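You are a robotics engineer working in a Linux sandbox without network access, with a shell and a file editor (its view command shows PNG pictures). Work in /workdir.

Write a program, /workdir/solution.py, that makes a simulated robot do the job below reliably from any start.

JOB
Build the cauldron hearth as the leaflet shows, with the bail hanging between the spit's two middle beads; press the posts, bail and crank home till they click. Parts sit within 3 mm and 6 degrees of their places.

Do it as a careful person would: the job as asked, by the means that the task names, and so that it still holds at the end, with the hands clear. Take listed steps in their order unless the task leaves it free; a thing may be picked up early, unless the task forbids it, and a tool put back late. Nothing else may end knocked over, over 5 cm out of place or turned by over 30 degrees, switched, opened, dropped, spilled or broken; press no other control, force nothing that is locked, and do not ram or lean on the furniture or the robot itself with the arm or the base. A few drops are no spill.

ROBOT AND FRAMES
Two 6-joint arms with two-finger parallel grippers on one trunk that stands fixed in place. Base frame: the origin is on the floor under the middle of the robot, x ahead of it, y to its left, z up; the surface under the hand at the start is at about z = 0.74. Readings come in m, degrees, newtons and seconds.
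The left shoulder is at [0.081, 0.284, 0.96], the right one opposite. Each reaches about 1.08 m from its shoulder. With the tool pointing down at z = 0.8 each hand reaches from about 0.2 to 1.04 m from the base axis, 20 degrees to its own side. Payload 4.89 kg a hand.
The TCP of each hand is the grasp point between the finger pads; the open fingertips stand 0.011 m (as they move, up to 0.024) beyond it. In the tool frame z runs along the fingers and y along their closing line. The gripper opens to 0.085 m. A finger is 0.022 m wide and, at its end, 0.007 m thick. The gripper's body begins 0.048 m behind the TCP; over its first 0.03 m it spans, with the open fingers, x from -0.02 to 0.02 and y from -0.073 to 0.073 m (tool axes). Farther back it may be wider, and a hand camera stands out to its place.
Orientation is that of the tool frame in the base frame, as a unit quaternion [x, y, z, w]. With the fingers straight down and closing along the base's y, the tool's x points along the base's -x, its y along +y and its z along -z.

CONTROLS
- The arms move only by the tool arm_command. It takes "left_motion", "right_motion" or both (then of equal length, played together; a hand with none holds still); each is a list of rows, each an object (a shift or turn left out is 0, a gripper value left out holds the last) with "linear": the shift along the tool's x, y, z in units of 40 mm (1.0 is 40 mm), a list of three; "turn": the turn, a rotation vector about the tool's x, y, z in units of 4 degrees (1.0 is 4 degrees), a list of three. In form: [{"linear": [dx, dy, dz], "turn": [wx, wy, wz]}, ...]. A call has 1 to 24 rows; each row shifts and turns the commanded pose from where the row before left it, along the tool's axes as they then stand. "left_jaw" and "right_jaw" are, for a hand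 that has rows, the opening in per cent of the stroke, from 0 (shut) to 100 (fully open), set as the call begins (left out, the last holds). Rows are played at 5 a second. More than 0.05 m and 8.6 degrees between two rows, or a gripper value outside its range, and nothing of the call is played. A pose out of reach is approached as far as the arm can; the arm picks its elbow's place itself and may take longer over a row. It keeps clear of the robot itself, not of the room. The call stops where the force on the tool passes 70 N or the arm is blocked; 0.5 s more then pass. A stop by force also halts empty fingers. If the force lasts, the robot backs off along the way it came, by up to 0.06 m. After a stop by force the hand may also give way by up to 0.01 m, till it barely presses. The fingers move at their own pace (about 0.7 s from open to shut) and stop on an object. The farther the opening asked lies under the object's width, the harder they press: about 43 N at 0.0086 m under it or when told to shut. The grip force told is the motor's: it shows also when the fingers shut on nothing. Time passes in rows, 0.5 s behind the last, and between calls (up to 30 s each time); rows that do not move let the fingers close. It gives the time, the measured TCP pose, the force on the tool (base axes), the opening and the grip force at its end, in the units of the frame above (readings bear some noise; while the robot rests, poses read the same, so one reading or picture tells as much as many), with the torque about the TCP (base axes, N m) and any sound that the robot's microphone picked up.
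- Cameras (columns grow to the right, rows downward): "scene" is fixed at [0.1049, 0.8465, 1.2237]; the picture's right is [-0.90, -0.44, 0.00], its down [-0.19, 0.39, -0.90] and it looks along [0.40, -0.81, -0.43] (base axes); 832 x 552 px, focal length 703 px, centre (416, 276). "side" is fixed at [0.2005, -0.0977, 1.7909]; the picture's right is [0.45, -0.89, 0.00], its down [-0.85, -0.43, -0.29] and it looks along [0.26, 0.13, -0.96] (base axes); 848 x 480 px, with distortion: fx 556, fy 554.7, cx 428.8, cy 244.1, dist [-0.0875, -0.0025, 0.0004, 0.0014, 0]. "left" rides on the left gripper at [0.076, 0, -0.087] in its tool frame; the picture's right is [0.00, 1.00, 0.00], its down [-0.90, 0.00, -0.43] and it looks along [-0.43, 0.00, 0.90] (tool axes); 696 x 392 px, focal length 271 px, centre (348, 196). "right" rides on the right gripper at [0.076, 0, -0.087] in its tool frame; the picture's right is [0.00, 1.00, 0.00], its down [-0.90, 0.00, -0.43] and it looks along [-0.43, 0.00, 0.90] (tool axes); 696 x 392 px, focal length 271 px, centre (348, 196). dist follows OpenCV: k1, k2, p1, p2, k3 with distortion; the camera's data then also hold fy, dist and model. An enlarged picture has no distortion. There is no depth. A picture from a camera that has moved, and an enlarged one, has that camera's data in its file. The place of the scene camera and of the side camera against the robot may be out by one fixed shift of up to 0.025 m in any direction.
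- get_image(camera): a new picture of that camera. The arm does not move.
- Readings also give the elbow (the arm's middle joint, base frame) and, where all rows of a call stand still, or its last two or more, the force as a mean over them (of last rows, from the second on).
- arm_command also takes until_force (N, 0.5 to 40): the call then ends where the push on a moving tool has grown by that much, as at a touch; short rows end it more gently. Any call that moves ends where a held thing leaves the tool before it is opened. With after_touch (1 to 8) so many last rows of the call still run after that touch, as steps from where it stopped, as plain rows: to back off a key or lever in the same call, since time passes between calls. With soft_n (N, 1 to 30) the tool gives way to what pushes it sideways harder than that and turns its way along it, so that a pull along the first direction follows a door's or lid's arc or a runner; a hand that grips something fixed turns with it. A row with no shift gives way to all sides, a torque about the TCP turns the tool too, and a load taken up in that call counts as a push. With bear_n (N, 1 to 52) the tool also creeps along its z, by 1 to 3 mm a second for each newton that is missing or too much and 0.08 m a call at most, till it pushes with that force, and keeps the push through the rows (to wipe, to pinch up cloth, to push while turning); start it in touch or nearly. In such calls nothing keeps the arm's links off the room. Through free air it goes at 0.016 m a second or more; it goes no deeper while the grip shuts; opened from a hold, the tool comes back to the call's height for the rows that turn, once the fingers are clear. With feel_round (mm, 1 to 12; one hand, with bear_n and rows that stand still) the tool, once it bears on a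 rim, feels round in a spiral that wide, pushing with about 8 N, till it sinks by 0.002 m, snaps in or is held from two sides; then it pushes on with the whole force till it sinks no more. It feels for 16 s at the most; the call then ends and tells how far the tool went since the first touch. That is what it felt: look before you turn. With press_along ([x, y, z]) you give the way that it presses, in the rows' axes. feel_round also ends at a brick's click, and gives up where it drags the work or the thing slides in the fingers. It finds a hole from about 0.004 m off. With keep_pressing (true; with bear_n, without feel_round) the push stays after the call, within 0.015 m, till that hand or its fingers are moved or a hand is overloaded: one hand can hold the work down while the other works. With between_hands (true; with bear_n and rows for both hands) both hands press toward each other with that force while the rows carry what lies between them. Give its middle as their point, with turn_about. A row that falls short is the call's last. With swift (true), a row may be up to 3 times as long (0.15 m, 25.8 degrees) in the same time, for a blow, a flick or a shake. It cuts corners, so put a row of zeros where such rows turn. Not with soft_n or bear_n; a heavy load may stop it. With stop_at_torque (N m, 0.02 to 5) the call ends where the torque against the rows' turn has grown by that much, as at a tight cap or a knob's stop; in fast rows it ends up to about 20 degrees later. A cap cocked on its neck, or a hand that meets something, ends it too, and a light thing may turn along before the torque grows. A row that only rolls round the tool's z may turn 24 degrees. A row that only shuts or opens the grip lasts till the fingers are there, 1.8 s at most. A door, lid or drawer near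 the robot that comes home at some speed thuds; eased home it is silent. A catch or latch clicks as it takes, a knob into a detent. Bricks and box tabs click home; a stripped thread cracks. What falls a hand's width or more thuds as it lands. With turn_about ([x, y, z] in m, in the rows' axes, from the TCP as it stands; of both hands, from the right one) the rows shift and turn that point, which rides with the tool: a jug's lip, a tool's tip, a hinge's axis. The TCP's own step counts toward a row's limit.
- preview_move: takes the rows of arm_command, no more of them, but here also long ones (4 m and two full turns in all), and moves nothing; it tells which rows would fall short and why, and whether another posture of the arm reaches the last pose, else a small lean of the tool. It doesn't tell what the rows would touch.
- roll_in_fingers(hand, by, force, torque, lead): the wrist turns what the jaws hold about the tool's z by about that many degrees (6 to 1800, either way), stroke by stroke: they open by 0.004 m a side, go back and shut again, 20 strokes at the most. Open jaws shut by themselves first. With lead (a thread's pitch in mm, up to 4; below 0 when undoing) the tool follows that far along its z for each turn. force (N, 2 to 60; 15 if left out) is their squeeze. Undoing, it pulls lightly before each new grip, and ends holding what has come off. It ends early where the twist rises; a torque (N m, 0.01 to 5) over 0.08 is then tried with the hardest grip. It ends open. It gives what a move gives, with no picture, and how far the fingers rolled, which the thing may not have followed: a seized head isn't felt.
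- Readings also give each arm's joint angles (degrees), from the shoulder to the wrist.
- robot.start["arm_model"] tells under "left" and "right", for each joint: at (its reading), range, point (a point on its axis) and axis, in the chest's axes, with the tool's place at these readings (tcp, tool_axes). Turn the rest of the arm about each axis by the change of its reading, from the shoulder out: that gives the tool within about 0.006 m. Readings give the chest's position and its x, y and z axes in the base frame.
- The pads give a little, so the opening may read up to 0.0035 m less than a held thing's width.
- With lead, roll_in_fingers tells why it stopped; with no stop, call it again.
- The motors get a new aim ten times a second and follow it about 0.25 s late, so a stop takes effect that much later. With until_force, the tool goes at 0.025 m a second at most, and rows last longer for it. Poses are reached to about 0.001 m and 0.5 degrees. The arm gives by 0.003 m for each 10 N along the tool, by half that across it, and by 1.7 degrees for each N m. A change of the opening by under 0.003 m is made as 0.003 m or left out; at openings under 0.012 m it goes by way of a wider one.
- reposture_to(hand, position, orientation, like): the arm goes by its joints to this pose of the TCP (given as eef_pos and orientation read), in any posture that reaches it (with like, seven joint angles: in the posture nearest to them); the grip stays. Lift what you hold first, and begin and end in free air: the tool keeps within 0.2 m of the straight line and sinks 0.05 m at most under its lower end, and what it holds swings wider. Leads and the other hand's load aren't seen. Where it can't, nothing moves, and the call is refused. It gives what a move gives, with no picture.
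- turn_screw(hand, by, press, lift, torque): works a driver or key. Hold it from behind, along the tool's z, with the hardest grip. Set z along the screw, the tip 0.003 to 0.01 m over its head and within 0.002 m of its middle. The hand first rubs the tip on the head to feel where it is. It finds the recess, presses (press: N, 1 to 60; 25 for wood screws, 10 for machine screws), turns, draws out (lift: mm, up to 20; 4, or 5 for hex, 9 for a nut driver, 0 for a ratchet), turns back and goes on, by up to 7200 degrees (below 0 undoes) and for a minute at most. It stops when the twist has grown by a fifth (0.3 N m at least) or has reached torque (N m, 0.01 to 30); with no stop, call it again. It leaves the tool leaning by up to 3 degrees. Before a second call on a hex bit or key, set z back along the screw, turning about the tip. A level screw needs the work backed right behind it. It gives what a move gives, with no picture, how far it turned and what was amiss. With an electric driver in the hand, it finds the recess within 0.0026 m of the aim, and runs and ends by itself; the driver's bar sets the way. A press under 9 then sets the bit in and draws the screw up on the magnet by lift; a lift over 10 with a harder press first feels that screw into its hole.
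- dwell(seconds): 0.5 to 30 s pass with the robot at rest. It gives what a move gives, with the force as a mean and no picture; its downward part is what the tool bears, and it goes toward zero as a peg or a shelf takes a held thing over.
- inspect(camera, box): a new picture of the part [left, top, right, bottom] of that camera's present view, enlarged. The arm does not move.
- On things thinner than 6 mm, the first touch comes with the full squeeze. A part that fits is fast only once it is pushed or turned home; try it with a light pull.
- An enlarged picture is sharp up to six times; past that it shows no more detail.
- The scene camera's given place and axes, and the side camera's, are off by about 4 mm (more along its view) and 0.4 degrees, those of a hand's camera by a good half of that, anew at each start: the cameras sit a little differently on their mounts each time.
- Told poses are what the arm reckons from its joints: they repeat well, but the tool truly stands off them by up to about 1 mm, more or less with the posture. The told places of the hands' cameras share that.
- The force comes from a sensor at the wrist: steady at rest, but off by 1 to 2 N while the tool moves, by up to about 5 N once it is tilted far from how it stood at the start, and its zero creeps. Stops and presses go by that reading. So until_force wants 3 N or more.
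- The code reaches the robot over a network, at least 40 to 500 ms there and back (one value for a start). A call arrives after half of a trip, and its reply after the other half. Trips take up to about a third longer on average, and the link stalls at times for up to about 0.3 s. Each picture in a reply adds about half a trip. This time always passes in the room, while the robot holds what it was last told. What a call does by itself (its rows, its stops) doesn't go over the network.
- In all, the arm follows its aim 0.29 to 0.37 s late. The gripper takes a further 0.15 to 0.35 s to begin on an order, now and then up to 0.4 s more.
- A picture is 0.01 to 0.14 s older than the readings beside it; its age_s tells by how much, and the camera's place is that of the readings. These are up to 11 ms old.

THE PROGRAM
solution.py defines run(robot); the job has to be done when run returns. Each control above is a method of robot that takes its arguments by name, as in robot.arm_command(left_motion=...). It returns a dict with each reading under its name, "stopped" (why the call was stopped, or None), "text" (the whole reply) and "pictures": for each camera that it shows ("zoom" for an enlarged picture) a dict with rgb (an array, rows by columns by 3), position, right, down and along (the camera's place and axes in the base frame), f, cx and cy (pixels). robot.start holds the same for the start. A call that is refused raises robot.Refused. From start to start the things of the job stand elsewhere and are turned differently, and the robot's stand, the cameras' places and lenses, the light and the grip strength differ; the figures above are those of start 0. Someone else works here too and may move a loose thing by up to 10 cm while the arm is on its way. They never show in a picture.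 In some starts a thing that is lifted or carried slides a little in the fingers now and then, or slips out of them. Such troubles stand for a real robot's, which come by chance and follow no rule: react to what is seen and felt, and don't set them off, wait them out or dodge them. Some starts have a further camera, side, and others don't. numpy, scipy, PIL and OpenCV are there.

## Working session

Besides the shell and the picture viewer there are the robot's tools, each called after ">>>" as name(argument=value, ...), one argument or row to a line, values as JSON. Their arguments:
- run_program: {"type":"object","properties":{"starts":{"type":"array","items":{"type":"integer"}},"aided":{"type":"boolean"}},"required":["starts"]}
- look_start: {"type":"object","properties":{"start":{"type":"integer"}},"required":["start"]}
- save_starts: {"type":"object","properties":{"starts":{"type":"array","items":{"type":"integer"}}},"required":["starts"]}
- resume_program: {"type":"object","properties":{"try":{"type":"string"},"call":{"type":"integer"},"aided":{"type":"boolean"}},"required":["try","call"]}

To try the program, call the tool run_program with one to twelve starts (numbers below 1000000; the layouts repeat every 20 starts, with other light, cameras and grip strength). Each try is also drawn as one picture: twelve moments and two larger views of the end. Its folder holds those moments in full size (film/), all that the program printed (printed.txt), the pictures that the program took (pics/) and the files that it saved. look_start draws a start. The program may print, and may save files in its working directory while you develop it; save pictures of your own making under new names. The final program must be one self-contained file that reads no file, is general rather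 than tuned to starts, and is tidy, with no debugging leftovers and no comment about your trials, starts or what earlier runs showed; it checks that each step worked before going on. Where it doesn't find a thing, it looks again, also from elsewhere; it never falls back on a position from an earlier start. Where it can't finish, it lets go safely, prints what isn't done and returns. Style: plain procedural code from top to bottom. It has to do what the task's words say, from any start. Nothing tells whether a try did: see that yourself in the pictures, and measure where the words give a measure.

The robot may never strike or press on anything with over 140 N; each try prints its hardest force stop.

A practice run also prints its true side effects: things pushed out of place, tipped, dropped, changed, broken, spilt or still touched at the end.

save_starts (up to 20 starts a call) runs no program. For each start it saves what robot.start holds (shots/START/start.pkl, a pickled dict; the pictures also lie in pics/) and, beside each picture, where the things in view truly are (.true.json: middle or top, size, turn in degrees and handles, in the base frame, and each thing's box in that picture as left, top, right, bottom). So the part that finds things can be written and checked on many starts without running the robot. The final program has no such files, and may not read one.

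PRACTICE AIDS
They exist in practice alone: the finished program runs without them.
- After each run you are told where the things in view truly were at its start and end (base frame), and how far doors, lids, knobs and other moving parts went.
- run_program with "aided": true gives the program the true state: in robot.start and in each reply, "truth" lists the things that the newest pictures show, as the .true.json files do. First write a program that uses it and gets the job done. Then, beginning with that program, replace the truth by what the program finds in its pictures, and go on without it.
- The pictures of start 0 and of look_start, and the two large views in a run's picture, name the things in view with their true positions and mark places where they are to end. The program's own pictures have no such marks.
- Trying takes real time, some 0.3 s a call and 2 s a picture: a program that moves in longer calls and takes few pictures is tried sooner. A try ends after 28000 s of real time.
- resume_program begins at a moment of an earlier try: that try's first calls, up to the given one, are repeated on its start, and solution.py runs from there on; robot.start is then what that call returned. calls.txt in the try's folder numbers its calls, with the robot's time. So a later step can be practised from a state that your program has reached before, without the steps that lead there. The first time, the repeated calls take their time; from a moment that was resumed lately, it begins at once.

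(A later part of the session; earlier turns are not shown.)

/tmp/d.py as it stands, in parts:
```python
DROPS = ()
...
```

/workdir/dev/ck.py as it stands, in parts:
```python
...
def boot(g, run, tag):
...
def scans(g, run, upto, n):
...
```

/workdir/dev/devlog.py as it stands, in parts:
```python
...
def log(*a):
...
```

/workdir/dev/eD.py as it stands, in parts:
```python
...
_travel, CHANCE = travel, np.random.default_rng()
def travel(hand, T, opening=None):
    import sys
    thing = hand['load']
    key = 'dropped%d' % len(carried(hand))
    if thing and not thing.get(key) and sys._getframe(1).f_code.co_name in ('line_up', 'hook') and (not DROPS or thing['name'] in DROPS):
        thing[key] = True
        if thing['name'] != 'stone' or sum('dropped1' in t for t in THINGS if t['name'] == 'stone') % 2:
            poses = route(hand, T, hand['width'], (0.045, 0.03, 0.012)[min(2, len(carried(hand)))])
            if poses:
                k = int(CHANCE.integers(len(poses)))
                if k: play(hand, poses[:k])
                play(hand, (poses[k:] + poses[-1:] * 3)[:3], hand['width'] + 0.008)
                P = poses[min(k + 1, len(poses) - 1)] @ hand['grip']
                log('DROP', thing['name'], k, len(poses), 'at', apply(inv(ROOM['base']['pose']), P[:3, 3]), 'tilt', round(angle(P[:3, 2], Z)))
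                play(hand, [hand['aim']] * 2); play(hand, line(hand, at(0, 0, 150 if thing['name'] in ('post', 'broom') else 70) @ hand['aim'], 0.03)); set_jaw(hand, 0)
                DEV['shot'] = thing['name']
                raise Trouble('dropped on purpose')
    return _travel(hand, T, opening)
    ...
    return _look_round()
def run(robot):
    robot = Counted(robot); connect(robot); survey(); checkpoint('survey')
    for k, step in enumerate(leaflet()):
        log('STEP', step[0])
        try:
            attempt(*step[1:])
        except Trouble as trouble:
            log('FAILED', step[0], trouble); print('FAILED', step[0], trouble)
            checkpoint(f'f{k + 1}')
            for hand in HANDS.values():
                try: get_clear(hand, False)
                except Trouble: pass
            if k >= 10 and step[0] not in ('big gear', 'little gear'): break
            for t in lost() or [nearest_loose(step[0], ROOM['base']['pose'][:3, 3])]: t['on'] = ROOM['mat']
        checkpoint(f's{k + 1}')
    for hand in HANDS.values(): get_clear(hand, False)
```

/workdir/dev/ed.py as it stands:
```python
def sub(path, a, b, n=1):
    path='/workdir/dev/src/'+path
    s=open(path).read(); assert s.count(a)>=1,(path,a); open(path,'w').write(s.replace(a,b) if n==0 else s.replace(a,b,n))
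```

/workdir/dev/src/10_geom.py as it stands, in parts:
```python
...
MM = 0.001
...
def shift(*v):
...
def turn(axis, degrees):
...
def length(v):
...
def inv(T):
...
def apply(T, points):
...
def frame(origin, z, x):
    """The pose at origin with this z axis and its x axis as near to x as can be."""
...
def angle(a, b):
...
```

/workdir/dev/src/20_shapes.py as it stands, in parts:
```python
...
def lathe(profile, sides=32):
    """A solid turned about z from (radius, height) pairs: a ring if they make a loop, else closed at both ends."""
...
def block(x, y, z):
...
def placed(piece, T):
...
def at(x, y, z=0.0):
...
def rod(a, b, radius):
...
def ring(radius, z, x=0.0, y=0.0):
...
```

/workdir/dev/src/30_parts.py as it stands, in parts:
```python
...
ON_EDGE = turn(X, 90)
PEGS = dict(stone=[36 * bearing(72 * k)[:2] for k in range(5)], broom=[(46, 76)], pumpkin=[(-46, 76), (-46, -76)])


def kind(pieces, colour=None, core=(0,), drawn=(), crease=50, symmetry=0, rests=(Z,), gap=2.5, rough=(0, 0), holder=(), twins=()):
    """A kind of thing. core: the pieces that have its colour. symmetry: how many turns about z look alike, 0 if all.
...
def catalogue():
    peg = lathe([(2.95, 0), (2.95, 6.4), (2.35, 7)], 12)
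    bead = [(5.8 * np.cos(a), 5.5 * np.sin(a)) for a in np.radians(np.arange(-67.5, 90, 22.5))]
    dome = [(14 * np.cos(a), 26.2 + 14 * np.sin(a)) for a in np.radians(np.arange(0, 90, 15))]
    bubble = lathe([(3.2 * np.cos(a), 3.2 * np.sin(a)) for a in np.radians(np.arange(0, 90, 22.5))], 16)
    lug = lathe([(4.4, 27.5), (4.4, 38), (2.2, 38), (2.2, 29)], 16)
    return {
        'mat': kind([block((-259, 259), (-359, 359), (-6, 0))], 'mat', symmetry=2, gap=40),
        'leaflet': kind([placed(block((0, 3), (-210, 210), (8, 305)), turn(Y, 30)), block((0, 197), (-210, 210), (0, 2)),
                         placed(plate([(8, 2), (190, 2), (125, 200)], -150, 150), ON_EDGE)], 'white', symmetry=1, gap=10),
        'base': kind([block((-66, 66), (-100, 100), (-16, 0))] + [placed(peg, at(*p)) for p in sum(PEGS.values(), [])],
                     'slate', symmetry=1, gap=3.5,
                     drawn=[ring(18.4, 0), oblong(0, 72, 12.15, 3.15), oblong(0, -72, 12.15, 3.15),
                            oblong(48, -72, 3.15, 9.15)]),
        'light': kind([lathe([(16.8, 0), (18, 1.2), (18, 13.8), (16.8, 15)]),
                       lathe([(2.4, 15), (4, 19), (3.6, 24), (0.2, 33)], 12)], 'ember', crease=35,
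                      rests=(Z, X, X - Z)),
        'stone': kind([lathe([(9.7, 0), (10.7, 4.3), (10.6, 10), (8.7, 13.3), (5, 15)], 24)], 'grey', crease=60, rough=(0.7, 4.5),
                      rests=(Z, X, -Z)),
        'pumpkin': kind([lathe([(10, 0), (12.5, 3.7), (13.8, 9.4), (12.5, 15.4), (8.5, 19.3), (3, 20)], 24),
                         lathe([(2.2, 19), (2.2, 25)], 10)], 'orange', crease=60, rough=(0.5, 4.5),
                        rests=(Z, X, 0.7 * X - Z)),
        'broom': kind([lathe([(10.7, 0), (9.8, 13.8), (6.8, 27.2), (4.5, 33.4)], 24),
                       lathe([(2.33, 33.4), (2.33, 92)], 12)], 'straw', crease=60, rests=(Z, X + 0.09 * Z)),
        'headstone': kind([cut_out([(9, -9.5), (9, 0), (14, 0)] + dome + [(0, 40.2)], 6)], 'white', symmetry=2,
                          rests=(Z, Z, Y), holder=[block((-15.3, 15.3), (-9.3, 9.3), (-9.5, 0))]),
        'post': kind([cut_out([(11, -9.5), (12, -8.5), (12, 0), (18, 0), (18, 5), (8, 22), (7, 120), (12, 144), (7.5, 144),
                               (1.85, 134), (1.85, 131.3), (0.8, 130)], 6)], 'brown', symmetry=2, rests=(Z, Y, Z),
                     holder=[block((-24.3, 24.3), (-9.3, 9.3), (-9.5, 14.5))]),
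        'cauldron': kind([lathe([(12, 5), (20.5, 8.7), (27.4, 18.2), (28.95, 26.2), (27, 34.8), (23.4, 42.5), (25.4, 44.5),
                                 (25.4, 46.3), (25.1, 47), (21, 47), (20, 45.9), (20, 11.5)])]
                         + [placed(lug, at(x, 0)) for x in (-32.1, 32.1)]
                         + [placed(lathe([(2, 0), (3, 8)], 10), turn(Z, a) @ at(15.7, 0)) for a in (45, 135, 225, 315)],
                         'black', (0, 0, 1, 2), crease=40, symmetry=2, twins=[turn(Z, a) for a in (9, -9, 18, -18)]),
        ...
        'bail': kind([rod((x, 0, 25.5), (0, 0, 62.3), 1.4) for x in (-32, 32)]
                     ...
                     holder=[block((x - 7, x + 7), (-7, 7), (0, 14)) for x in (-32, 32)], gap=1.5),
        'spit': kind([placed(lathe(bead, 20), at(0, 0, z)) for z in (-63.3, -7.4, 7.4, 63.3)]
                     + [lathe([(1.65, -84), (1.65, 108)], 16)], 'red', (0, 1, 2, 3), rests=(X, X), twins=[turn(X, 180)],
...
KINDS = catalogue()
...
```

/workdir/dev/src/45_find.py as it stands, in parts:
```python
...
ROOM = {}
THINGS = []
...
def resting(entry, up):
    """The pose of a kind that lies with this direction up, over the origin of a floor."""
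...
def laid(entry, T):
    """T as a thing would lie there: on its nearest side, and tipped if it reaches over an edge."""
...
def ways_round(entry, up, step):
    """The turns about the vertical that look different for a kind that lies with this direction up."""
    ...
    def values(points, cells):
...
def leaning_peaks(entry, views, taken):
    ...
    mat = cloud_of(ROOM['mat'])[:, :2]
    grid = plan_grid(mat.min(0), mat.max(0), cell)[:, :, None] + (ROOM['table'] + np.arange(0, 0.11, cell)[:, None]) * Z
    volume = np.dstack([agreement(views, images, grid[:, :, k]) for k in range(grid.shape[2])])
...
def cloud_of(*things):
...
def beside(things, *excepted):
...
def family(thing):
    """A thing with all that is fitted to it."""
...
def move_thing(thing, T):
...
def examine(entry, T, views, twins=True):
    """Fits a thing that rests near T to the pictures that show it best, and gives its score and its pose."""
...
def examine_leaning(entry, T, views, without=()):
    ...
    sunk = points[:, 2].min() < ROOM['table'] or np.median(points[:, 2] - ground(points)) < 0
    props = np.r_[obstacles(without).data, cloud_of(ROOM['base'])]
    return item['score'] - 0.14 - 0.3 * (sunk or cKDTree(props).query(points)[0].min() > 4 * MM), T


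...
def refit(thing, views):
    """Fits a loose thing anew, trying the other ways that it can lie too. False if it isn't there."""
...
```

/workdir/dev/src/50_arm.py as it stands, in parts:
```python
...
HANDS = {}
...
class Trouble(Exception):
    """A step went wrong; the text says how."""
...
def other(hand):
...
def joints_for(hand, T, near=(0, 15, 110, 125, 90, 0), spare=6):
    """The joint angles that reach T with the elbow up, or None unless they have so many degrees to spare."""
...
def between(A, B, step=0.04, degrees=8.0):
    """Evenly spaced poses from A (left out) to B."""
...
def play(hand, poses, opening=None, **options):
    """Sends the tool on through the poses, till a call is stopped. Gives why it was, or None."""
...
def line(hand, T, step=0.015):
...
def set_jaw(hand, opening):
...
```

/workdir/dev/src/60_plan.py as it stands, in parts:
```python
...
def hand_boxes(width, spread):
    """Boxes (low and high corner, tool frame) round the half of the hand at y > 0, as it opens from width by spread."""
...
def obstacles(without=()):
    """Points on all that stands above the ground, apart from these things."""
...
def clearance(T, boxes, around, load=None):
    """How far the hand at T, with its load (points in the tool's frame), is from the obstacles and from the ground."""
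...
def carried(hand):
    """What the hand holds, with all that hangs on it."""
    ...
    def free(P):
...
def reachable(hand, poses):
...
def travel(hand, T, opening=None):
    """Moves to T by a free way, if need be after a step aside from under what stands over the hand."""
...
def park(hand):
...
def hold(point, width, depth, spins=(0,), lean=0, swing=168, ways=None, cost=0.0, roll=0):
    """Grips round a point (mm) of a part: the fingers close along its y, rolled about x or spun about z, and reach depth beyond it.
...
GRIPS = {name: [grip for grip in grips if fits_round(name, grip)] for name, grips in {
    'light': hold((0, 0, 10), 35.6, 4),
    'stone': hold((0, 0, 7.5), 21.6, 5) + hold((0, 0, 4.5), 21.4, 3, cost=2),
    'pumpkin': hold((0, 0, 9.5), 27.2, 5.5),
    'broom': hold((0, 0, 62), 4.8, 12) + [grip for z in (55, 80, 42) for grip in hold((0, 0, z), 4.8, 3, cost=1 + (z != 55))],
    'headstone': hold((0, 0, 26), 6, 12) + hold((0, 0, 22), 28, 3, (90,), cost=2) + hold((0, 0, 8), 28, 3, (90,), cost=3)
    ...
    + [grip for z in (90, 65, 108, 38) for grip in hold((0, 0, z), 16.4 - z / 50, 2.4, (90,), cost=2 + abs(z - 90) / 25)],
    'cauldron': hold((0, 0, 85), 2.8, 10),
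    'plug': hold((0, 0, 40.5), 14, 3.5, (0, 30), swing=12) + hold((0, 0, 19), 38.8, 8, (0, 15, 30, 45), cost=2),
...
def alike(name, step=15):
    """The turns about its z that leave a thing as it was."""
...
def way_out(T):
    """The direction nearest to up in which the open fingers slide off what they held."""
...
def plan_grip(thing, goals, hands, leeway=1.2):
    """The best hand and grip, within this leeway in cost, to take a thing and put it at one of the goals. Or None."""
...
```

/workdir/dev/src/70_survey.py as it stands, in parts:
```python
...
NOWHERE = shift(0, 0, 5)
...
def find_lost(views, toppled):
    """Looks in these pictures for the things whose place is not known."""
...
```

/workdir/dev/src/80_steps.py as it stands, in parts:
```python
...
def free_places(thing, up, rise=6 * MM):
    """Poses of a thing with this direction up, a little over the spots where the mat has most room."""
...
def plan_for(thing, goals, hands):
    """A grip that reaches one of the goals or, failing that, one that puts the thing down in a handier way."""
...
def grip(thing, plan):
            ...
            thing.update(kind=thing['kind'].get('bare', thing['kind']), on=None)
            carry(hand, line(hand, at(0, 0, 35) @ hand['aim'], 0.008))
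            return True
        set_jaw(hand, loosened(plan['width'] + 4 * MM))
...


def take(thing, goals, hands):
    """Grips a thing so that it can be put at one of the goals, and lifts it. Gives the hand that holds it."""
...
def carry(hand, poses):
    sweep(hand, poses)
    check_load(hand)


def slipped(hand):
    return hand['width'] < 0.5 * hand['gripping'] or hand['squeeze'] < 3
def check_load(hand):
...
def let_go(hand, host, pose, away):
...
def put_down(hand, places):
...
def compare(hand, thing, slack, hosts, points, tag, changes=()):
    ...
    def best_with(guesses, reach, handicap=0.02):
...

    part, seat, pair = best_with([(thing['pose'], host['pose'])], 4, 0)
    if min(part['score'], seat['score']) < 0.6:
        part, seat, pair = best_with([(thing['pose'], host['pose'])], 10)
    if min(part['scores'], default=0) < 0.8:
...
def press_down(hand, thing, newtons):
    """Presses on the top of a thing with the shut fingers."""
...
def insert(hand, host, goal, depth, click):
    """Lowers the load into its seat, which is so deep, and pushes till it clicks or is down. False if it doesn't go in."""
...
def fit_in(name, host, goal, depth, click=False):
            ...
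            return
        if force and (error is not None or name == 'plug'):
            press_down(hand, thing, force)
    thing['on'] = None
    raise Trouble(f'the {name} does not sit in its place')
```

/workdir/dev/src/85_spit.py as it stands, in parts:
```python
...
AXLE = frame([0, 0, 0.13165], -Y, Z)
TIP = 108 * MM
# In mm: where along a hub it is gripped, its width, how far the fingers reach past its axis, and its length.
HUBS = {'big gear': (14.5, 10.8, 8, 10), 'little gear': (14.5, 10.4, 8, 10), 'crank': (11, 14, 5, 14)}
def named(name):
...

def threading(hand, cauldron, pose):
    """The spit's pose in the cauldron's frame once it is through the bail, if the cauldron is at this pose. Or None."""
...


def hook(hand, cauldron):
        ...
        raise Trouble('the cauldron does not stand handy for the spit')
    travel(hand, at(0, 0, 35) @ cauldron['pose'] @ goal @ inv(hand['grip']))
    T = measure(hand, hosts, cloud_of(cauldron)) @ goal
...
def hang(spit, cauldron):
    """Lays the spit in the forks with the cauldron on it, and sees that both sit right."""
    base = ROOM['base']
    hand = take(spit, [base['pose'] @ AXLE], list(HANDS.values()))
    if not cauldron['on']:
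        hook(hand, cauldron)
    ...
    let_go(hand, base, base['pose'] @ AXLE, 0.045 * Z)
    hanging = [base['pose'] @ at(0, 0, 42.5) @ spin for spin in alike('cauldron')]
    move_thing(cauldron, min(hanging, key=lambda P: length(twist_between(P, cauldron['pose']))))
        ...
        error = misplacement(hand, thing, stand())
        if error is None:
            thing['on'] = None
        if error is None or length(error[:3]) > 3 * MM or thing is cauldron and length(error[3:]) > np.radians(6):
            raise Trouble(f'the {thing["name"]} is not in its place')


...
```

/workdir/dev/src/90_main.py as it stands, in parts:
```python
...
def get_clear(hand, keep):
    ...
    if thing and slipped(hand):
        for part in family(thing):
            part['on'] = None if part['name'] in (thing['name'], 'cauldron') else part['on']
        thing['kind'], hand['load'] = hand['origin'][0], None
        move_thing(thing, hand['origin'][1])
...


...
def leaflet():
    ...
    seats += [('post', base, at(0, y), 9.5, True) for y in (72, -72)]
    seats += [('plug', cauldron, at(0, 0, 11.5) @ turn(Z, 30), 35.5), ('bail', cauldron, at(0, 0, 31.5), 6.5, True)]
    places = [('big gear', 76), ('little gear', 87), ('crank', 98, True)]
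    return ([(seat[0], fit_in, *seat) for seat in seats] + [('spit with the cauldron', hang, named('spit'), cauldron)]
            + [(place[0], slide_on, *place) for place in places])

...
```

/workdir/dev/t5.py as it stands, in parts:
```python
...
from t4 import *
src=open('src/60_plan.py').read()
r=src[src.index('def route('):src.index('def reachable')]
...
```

View /tmp/a.png

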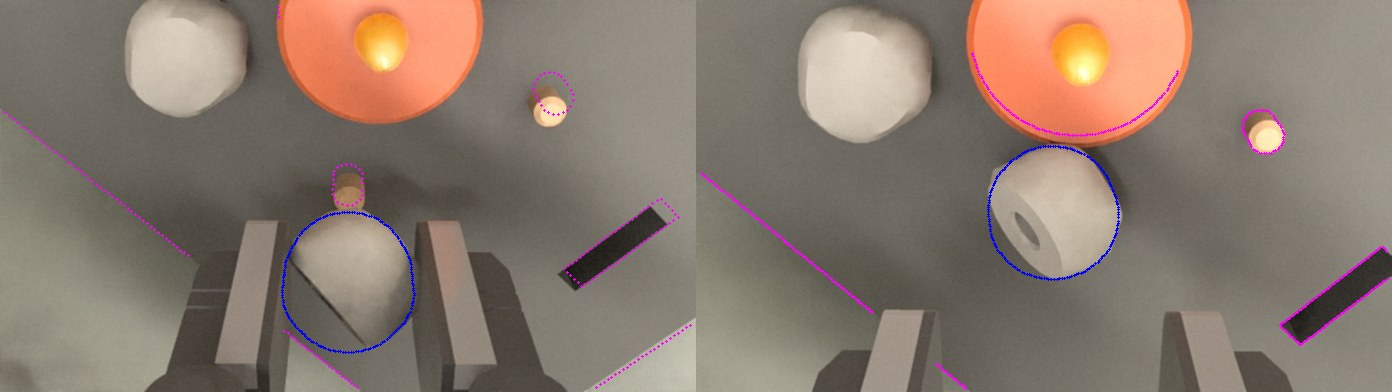

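```bash
cd /workdir/dev; python3 - <<'E'
from ed import sub
sub('80_steps.py',"""    if min(part['score'], seat['score']) < 0.6:
""","""    if min(seat['scores'], default=0) < 0.75:
        part, seat, pair = best_with([(part['pose'], host['pose'])], 1.5, 0)
    if min(part['score'], seat['score']) < 0.6:
""")
s=open('src/85_spit.py').read()
a=s.index('def threading'); b=s.index("    travel(hand, at(0, 0, 35) @ cauldron['pose']")
s=s[:a]+'''def threading(hand, grip, pose):
    """The spit's pose in the frame of a cauldron at this pose, once the hand has put it through the bail. None if it can't."""
    boxes, around = hand_boxes(3.3 * MM, 0), obstacles([named('spit')] + family(named('cauldron')))
    load, ways = apply(grip, KINDS['spit']['cloud']), []
    for side in (1, -1):
        goal = frame([0, 0, 0.0735], side * Y, Z)
        tools = [pose @ goal @ at(0, 0, z) @ inv(grip) for z in range(0, 106, 15)]
        if min(min(clearance(T, boxes, around, load)) for T in tools) > (3.5 if hand['load'] else 5) * MM:
            joints = [joints_for(hand, T, spare=3 if hand['load'] else 6) for T in tools]
            if all(j is not None for j in joints):
                ways.append((abs(joints[0][5] - hand['joints'][5]), side, goal))
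    return min(ways)[2] if ways else None


def make_room(cauldron, grips):
    """Of these hands, each with its grip on the spit, gives one that can thread it. Moves the cauldron if none can."""
    for hand, grip in grips:
        if threading(hand, grip, cauldron['pose']) is not None:
            return hand
    for hand, grip in grips:
        places = [P for P in free_places(cauldron, Z, 0) if threading(hand, grip, P) is not None]
        if places:
            put_down(take(cauldron, places, [free for free in HANDS.values() if not free['load']]), places)
            return hand
    raise Trouble('there is no room to put the spit through the bail')


def hook(hand, cauldron):
    """Puts the held spit through the bail and lifts the cauldron with it."""
    hosts = family(cauldron)
    make_room(cauldron, [(hand, hand['grip'])])
    park(other(hand))
    goal = threading(hand, hand['grip'], cauldron['pose'])
    if goal is None:
        raise Trouble('the cauldron does not stand handy for the spit')
'''+s[b:]
s=s.replace("""    base = ROOM['base']
    hand = take(spit, [base['pose'] @ AXLE], list(HANDS.values()))
""","""    base, hands = ROOM['base'], list(HANDS.values())
    goals = [base['pose'] @ AXLE]
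    if not cauldron['on'] and not any(hand['load'] for hand in hands):
        plans = sorted(filter(None, (plan_grip(spit, goals, [hand]) for hand in hands)), key=lambda plan: plan['cost'])
        hands = [make_room(cauldron, [(plan['hand'], inv(plan['tool'])) for plan in plans])] if plans else hands
    hand = take(spit, goals, hands)
""")
open('src/85_spit.py','w').write(s)
sub('30_parts.py',"""'grey', crease=60, rough=(0.7, 4.5),
                      rests=(Z, X, -Z)),""","""'grey', crease=60, rough=(0.7, 4.5),
                      drawn=[ring(3.1, 0)], rests=(Z, X, -Z)),""")
sub('30_parts.py',"""                        rests=(Z, X, 0.7 * X - Z)),""","""                        drawn=[ring(3.1, 0)], rests=(Z, X, 0.7 * X - Z)),""")
E
cat > t14.py <<'E'
import sys,time; sys.path.insert(0,'/workdir/dev')
from ck import *
for R in sys.argv[1:]:
    g={}; boot(g,'030_start'+R,'s14'); globals().update(g); spit,cauldron=named('spit'),named('cauldron'); goals=[ROOM['base']['pose']@AXLE]; t0=time.time()
    plans=[plan_grip(spit,goals,[h]) for h in HANDS.values()]
    print(R,[(p and (p['hand']['name'],round(p['cost'],1),threading(p['hand'],inv(p['tool']),cauldron['pose']) is not None)) for p in plans],round(time.time()-t0))
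E
export OMP_NUM_THREADS=1 OPENBLAS_NUM_THREADS=1; python3 t14.py 17 18 19 20 21 22 > /tmp/o1 2>&1 & python3 t14.py 23 24 25 26 27 36 > /tmp/o2 2>&1; wait; cat /tmp/o1 /tmp/o2 | sed 's/np.float64//g'
python3 - <<'E'
import sys; sys.path.insert(0,'/workdir/dev')
from ck import *
g={}; boot(g,'030_start25','s4'); globals().update(g)
for n in (17,25):
    d=pickle.load(open(glob.glob('/workdir/runs/030_start25/%03d_*.pkl'%n)[0],'rb'))
    V=[dict(v,lab=cv2.GaussianBlur(cv2.cvtColor(v['rgb'].astype(np.float32)/255,cv2.COLOR_RGB2Lab),(0,0),0.8)*np.float32([1,1.5,1.5])) for v in d['views']]
    e=KINDS['stone']; T=d['poses'][0]; place=shift(apply(T,e['centre']))
    print(n,'as is',round(examine(e,T,V)[0],2),[round(max(examine(e,place@s@resting(e,up),V)[0] for s in ways_round(e,up,30)),2) for up in e['rests']])
E
```

```text
17 [('left', (1.3), False), ('right', (2.0), True)] 0
18 [('left', (1.3), False), ('right', (1.5), True)] 0
19 [('left', (1.3), False), ('right', (1.7), True)] 0
20 [('left', (1.2), False), ('right', (2.0), True)] 0
21 [('left', (1.2), False), ('right', (1.9), True)] 0
22 [('left', (1.3), False), ('right', (2.0), True)] 0
23 [('left', (1.7), False), ('right', (1.3), False)] 0
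24 [('left', (1.2), False), ('right', (1.8), True)] 0
25 [('left', (1.2), False), ('right', (1.8), True)] 0
26 [('left', (1.3), True), ('right', (2.4), True)] 0
27 [('left', (1.5), False), ('right', (1.7), False)] 0
36 [('left', (1.6), True), ('right', (2.8), True)] 0
17 as is 0.73 [0.72, 0.53, 0.37]
25 as is 0.32 [0.32, 0.3, 0.14]
```

```bash
cd /workdir/dev; python3 - <<'E'
from ed import sub
s=open('src/30_parts.py').read()
a=s.index("        'cauldron': kind("); b=s.index("        'spit': kind(")
s=s[:a]+"""        'cauldron': kind(pot, 'black', (0, 0, 1, 2), crease=40, symmetry=2, twins=askew),
        'full cauldron': kind(pot + [placed(piece, PLUG_SEAT) for piece in plug] + [placed(piece, BAIL_SEAT) for piece in bail],
                              'black', (0, 0, 1, 2), crease=40, symmetry=2, rests=(Z, Y), twins=askew),
        'plug': kind(plug, 'green', crease=35, symmetry=6, rests=(Z, X, X - 0.77 * Z), twins=[turn(Z, a) for a in (15, 30, 45)]),
        'bail': kind(bail, 'wire', (0, 1), symmetry=2, rests=(Z, Y, Z), gap=1.5,
                     holder=[block((x - 7, x + 7), (-7, 7), (0, 14)) for x in (-32, 32)]),
"""+s[b:]
s=s.replace("""    return {
        'mat'""","""    pot = [lathe([(12, 5), (20.5, 8.7), (27.4, 18.2), (28.95, 26.2), (27, 34.8), (23.4, 42.5), (25.4, 44.5),
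                  (25.4, 46.3), (25.1, 47), (21, 47), (20, 45.9), (20, 11.5)])]
    pot += [placed(lug, at(x, 0)) for x in (-32.1, 32.1)]
    pot += [placed(lathe([(2, 0), (3, 8)], 10), turn(Z, a) @ at(15.7, 0)) for a in (45, 135, 225, 315)]
    plug = [lathe([(18, 0), (19.4, 1.5), (19.4, 29.6), (18, 31.1), (7.05, 31.2), (7.05, 42), (5, 48.2)])]
    plug += [placed(bubble, turn(Z, a) @ at(13.25, 0, 31)) for a in range(0, 360, 60)]
    bail = [rod((x, 0, 25.5), (0, 0, 62.3), 1.4) for x in (-32, 32)] + [rod((x, 0, 0), (x, 0, 25.5), 1.4) for x in (-32, 32)]
    askew = [turn(Z, a) for a in (9, -9, 18, -18)]
    return {
        'mat'""")
s=s.replace("""pumpkin=[(-46, 76), (-46, -76)])
""","""pumpkin=[(-46, 76), (-46, -76)])
PLUG_SEAT = at(0, 0, 11.5) @ turn(Z, 30)
BAIL_SEAT = at(0, 0, 31.5)
""")
open('src/30_parts.py','w').write(s)
sub('90_main.py',"('plug', cauldron, at(0, 0, 11.5) @ turn(Z, 30), 35.5), ('bail', cauldron, at(0, 0, 31.5), 6.5, True)","('plug', cauldron, PLUG_SEAT, 35.5), ('bail', cauldron, BAIL_SEAT, 6.5, True)")
sub('90_main.py',"[('spit with the cauldron', hang, named('spit'), cauldron)]","[('spit with the cauldron', hang, named('spit'), cauldron)]")
sub('60_plan.py',"    'cauldron': hold((0, 0, 85), 2.8, 10),","    'cauldron': hold((0, 0, 22), 56.8, 8, range(0, 180, 30)),\n    'full cauldron': hold((0, 0, 85), 2.8, 10) + hold((0, 0, 22), 56.8, 8, range(0, 180, 30), cost=3) + hold((0, 0, 33), 73, 5, (90,), cost=4),")
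sub('60_plan.py',"    'cauldron': hold((0, 0, 22), 56.8, 8, range(0, 180, 30)),\n","")
sub('45_find.py',"np.arange(0, 0.11, cell)","np.arange(0, 0.17, cell)")
sub('45_find.py',"""    props = np.r_[obstacles(without).data, cloud_of(ROOM['base'])]
    return item['score'] - 0.14 - 0.3 * (sunk or cKDTree(props).query(points)[0].min() > 4 * MM), T""","""    gap = cKDTree(np.r_[obstacles(without).data, cloud_of(ROOM['base'])]).query(points)[0].min()
    return item['score'] - 0.14 - 0.3 * (sunk or gap > 4 * MM and entry is not KINDS['full cauldron']), T""")
sub('80_steps.py',"carry(hand, line(hand, at(0, 0, 35) @ hand['aim'], 0.008))\n            return True","carry(hand, way_off(hand))\n            return True")
sub('80_steps.py',"""        if force and (error is not None or name == 'plug'):
            press_down(hand, thing, force)
""","""        if not (force and (name == 'plug' if error is None else length(error[:2]) < 4 * MM)):
            break
        press_down(hand, thing, force)
""")
s=open('src/85_spit.py').read()
s=s.replace("named('cauldron')","named('full cauldron')").replace("obstacles([named('spit')] + family(named('full cauldron')))","obstacles([named('spit'), named('full cauldron')])")
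s=s.replace("hosts = family(cauldron)\n","hosts = [cauldron]\n").replace("alike('cauldron')","alike('full cauldron')").replace("0.0735]","EYE]")
s=s.replace("TIP = 108 * MM\n","TIP, BUTT, EYE = 108 * MM, -84 * MM, 73.5 * MM\n")
s=s.replace('''def threading(''','''def crossing(spit, cauldron):
    """Where along the spit it passes through the bail, or None if it doesn't."""
    T = inv(cauldron['pose']) @ spit['pose']
    z = -T[1, 3] / (T[1, 2] or 1e-9)
    x, _, height = apply(T, [0, 0, z])
    return z if BUTT < z < TIP and abs(x) < 0.032 and abs(height - EYE) < 0.03 else None


def way_off(hand):
    """The poses by which a load comes free: straight up, or out of the bail for a spit that has fallen in it."""
    spit, grip = named('spit'), hand['grip']
    cauldron = named('full cauldron') if hand['load'] is spit else None
    z = crossing(spit, cauldron) if cauldron and not cauldron['on'] else None
    for swing in () if z is None else (0, 20, -20, 40, -40):
        end = BUTT - 0.025 if inv(grip)[2, 3] > z else TIP + 0.025
        along = turn(Z, swing)[:3, :3] @ (spit['pose'][:3, 2] * [1, 1, 0])
        level = frame(apply(cauldron['pose'], [0, 0, EYE]), along, spit['pose'][:3, 0])
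        inside, outside = (level @ shift(0, 0, -s) @ inv(grip) for s in (z, end))
        poses, around = between(inside, outside, 0.008), obstacles([spit, cauldron])
        if reachable(hand, poses) and all(min(clearance(T, hand_boxes(hand['width'], 0), around)) > 2 * MM for T in poses):
            return between(hand['aim'], inside, 0.005, 3) + poses
    return line(hand, at(0, 0, 35) @ hand['aim'], 0.008)


def threading(''',1)
s=s.replace("""    goals = [base['pose'] @ AXLE]
    if not cauldron['on'] and not any(hand['load'] for hand in hands):
""","""    goals, idle = [base['pose'] @ AXLE], not any(hand['load'] for hand in hands)
    THINGS[:] = beside(THINGS, *family(cauldron)[1:])
    cauldron.update(name='full cauldron', kind=KINDS['full cauldron'])
    threaded = crossing(spit, cauldron) is not None
    if idle and threaded and cauldron['pose'][2, 3] > base['pose'][2, 3] + 0.035:
        cauldron['on'] = spit
    if idle and not threaded:
""")
s=s.replace("""        if threading(hand, grip, cauldron['pose']) is not None:
            return hand""","""        if angle(cauldron['pose'][:3, 2], Z) < 5 and threading(hand, grip, cauldron['pose']) is not None:
            return hand""")
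open('src/85_spit.py','w').write(s)
s=open('src/90_main.py').read()
s=s.replace("""        for part in family(thing):
            part['on'] = None if part['name'] in (thing['name'], 'cauldron') else part['on']
""","""        for part in family(thing):
            part['on'] = None
""")
open('src/90_main.py','w').write(s)
sub('80_steps.py',"""    check_load(hand)
    let_go(hand, None, laid(hand['load']['kind'], place), 0.04 * way_out(T))""","""    check_load(hand)
    for part in carried(hand):
        part['on'] = None
    let_go(hand, None, laid(hand['load']['kind'], place), 0.04 * way_out(T))""")
sub('85_spit.py',"""        if error is None:
            thing['on'] = None
        if error is None or length(error[:3]) > 3 * MM or thing is cauldron and length(error[3:]) > np.radians(6):
""","""        if error is None or length(error[:3]) > 3 * MM or thing is cauldron and length(error[3:]) > np.radians(6):
            spit['on'] = cauldron['on'] = None
""")
s=open('eD.py').read()
s=s.replace("and (not DROPS or thing['name'] in DROPS):\n        thing[key] = True\n        if thing['name'] != 'stone' or sum('dropped1' in t for t in THINGS if t['name'] == 'stone') % 2:",":\n        thing[key] = True\n        if CHANCE.random() < DROPS.get(carried(hand)[-1]['name'], 0):")
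s=s.replace("log('DROP', thing['name'], k,","log('DROP', carried(hand)[-1]['name'], k,")
s=s.replace("play(hand, line(hand, at(0, 0, 150 if thing['name'] in ('post', 'broom') else 70) @ hand['aim'], 0.03)); set_jaw(hand, 0)","play(hand, line(hand, at(0, 0, 150 if thing['name'] in ('post', 'broom') else 50) @ hand['aim'], 0.03), hand['width'] + 0.004); set_jaw(hand, 0)")
s=s.replace("def run(robot):","""_push_along = push_along
def push_along(hand, thing, distance, click):
    if hand['load'] and not thing.get('shortened') and CHANCE.random() < SHORT:
        thing['shortened'] = True; distance -= 4.5 * MM; log('SHORTENED')
    return _push_along(hand, thing, distance, click)
def run(robot):""")
open('eD.py','w').write(s)
E
grep -n "cauldron" src/[5-9]*.py | grep -v "^src/85" | cut -c1-150
printf "DROPS = {'spit': 0.3, 'full cauldron': 0.6, 'big gear': 0.5, 'little gear': 0.5, 'crank': 0.5}\nSHORT = 0.4\nTRIES = 4\n" > /tmp/d.py; ./mk /tmp/d.py eD.py; export OMP_NUM_THREADS=1 OPENBLAS_NUM_THREADS=1
cat > /tmp/q.py <<'E'
import sys,time; sys.path.insert(0,'/workdir/dev')
from ck import *
t0=time.time(); boot(globals(),'030_start23','s14'); print('load',time.time()-t0, {k:len(v) for k,v in GRIPS.items()})
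spit,c=named('spit'),named('cauldron'); THINGS[:] = beside(THINGS, *family(c)[1:]); c.update(name='full cauldron', kind=KINDS['full cauldron'])
goals=[ROOM['base']['pose']@AXLE]; p=plan_grip(spit,goals,list(HANDS.values())); h=p['hand']
places=[P for P in free_places(c,Z,0) if threading(h,inv(p['tool']),P) is not None]; q=plan_for(c,places,list(HANDS.values())); print(len(places),q['cost'],q['width'],crossing(spit,c))
V=scans(globals(),'030_start23',700,12); refit(c,V); c['pose']=NOWHERE; find_lost(V,True)
move_thing(c,laid(c['kind'],shift(0.45,-0.4,0.78)@turn(Z,30)@turn(X,90))); q=plan_for(c,places,list(HANDS.values())); print(q['cost'],q['width'],q['goals'] is places, time.time()-t0)
E
python3 /tmp/q.py
```

```text
src/60_plan.py:155:    'full cauldron': hold((0, 0, 85), 2.8, 10) + hold((0, 0, 22), 56.8, 8, range(0, 180, 30), cost=3) + hold((0, 0, 33), 73, 5, (90
src/70_survey.py:5:KIT = {'light': 1, 'pumpkin': 2, 'plug': 1, 'cauldron': 1, 'spit': 1, 'broom': 1, 'post': 2, 'bail': 1, 'big gear': 1,
src/90_main.py:48:    base, cauldron = ROOM['base'], named('cauldron')
src/90_main.py:54:    seats += [('plug', cauldron, PLUG_SEAT, 35.5), ('bail', cauldron, BAIL_SEAT, 6.5, True)]
src/90_main.py:56:    return ([(seat[0], fit_in, *seat) for seat in seats] + [('spit with the cauldron', hang, named('spit'), cauldron)]
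2231 ../solution.py
load 6.760879755020142 {'light': 319, 'stone': 638, 'pumpkin': 319, 'broom': 947, 'headstone': 1276, 'post': 1361, 'full cauldron': 1627, 'plug': 1342, 'bail': 1272, 'spit': 1015, 'big gear': 351, 'little gear': 351, 'crank': 2364}
24 0.2931526480162344 0.0028 None
refit full cauldron 0.6 0.51 moved [-0.022  0.684  0.034] tilt 0.1 20 
found full cauldron [ 0.563 -0.32   0.746] 0
9.872751437544633 0.073 True 117.74846363067627
```

```bash
cd /workdir; ls; ls dev dev/src; wc -l dev/src/* solution.py; cat dev/mk; cat dev/eD.py; ls runs | tail -5
```

```text
dev
pics
runs
shots
solution.py
start0
dev:
ck.py
devlog.py
e1.py
e10.py
e11.py
e12.py
e2.py
e3.py
e4.py
e5.py
e6.py
e7.py
e8.py
e9.py
eD.py
eR.py
ed.py
kin.py
lib0.py
mk
mkr
mks
mont.py
old
src
st.py
t.py
t0.py
t1.py
t10.py
t11.py
t12.py
t13.py
t14.py
t2.py
t3.py
t4.py
t5.py
t6.py
t7.py
t8.py
t9.py
util.py

dev/src:
10_geom.py
20_shapes.py
30_parts.py
40_fit.py
45_find.py
50_arm.py
60_plan.py
70_survey.py
80_steps.py
85_spit.py
90_main.py
    71 dev/src/10_geom.py
   109 dev/src/20_shapes.py
   105 dev/src/30_parts.py
   184 dev/src/40_fit.py
   327 dev/src/45_find.py
   222 dev/src/50_arm.py
   239 dev/src/60_plan.py
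   163 dev/src/70_survey.py
   363 dev/src/80_steps.py
   258 dev/src/85_spit.py
    80 dev/src/90_main.py
  2231 solution.py
  4352 total
#!/bin/bash
cd /workdir/dev; cat src/*.py devlog.py "$@" > ../solution.py; python3 -c "import ast;ast.parse(open('/workdir/solution.py').read())" && python3 -m pyflakes ../solution.py 2>/dev/null; wc -l ../solution.py

# drop test: every part is let go once on its way
_travel, CHANCE = travel, np.random.default_rng()
def travel(hand, T, opening=None):
    import sys
    thing = hand['load']
    key = 'dropped%d' % len(carried(hand))
    if thing and not thing.get(key) and sys._getframe(1).f_code.co_name in ('line_up', 'hook') :
        thing[key] = True
        if CHANCE.random() < DROPS.get(carried(hand)[-1]['name'], 0):
            poses = route(hand, T, hand['width'], (0.045, 0.03, 0.012)[min(2, len(carried(hand)))])
            if poses:
                k = int(CHANCE.integers(len(poses)))
                if k: play(hand, poses[:k])
                play(hand, (poses[k:] + poses[-1:] * 3)[:3], hand['width'] + 0.008)
                P = poses[min(k + 1, len(poses) - 1)] @ hand['grip']
                log('DROP', carried(hand)[-1]['name'], k, len(poses), 'at', apply(inv(ROOM['base']['pose']), P[:3, 3]), 'tilt', round(angle(P[:3, 2], Z)))
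                play(hand, [hand['aim']] * 2); play(hand, line(hand, at(0, 0, 150 if thing['name'] in ('post', 'broom') else 50) @ hand['aim'], 0.03), hand['width'] + 0.004); set_jaw(hand, 0)
                DEV['shot'] = thing['name']
                raise Trouble('dropped on purpose')
    return _travel(hand, T, opening)
_look_round = look_round
def look_round():
    if DEV.get('shot'):
        snap('dropped_' + DEV.pop('shot'), [look('scene', apply(ROOM['mat']['pose'], [[-0.26, -0.33, 0], [-0.26, 0.33, 0], [0.05, 0.3, 0], [0.05, -0.3, 0.15]]), 0)], [])
    return _look_round()
_push_along = push_along
def push_along(hand, thing, distance, click):
    if hand['load'] and not thing.get('shortened') and CHANCE.random() < SHORT:
        thing['shortened'] = True; distance -= 4.5 * MM; log('SHORTENED')
    return _push_along(hand, thing, distance, click)
def run(robot):
    robot = Counted(robot); connect(robot); survey(); checkpoint('survey')
    for k, step in enumerate(leaflet()):
        log('STEP', step[0])
        try:
            attempt(*step[1:])
        except Trouble as trouble:
            log('FAILED', step[0], trouble); print('FAILED', step[0], trouble)
            checkpoint(f'f{k + 1}')
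            for hand in HANDS.values():
                try: get_clear(hand, False)
                except Trouble: pass
            if k >= 10 and step[0] not in ('big gear', 'little gear'): break
            for t in lost() or [nearest_loose(step[0], ROOM['base']['pose'][:3, 3])]: t['on'] = ROOM['mat']
        checkpoint(f's{k + 1}')
    for hand in HANDS.values(): get_clear(hand, False)
030_start24
030_start25
030_start26
030_start27
030_start36
```

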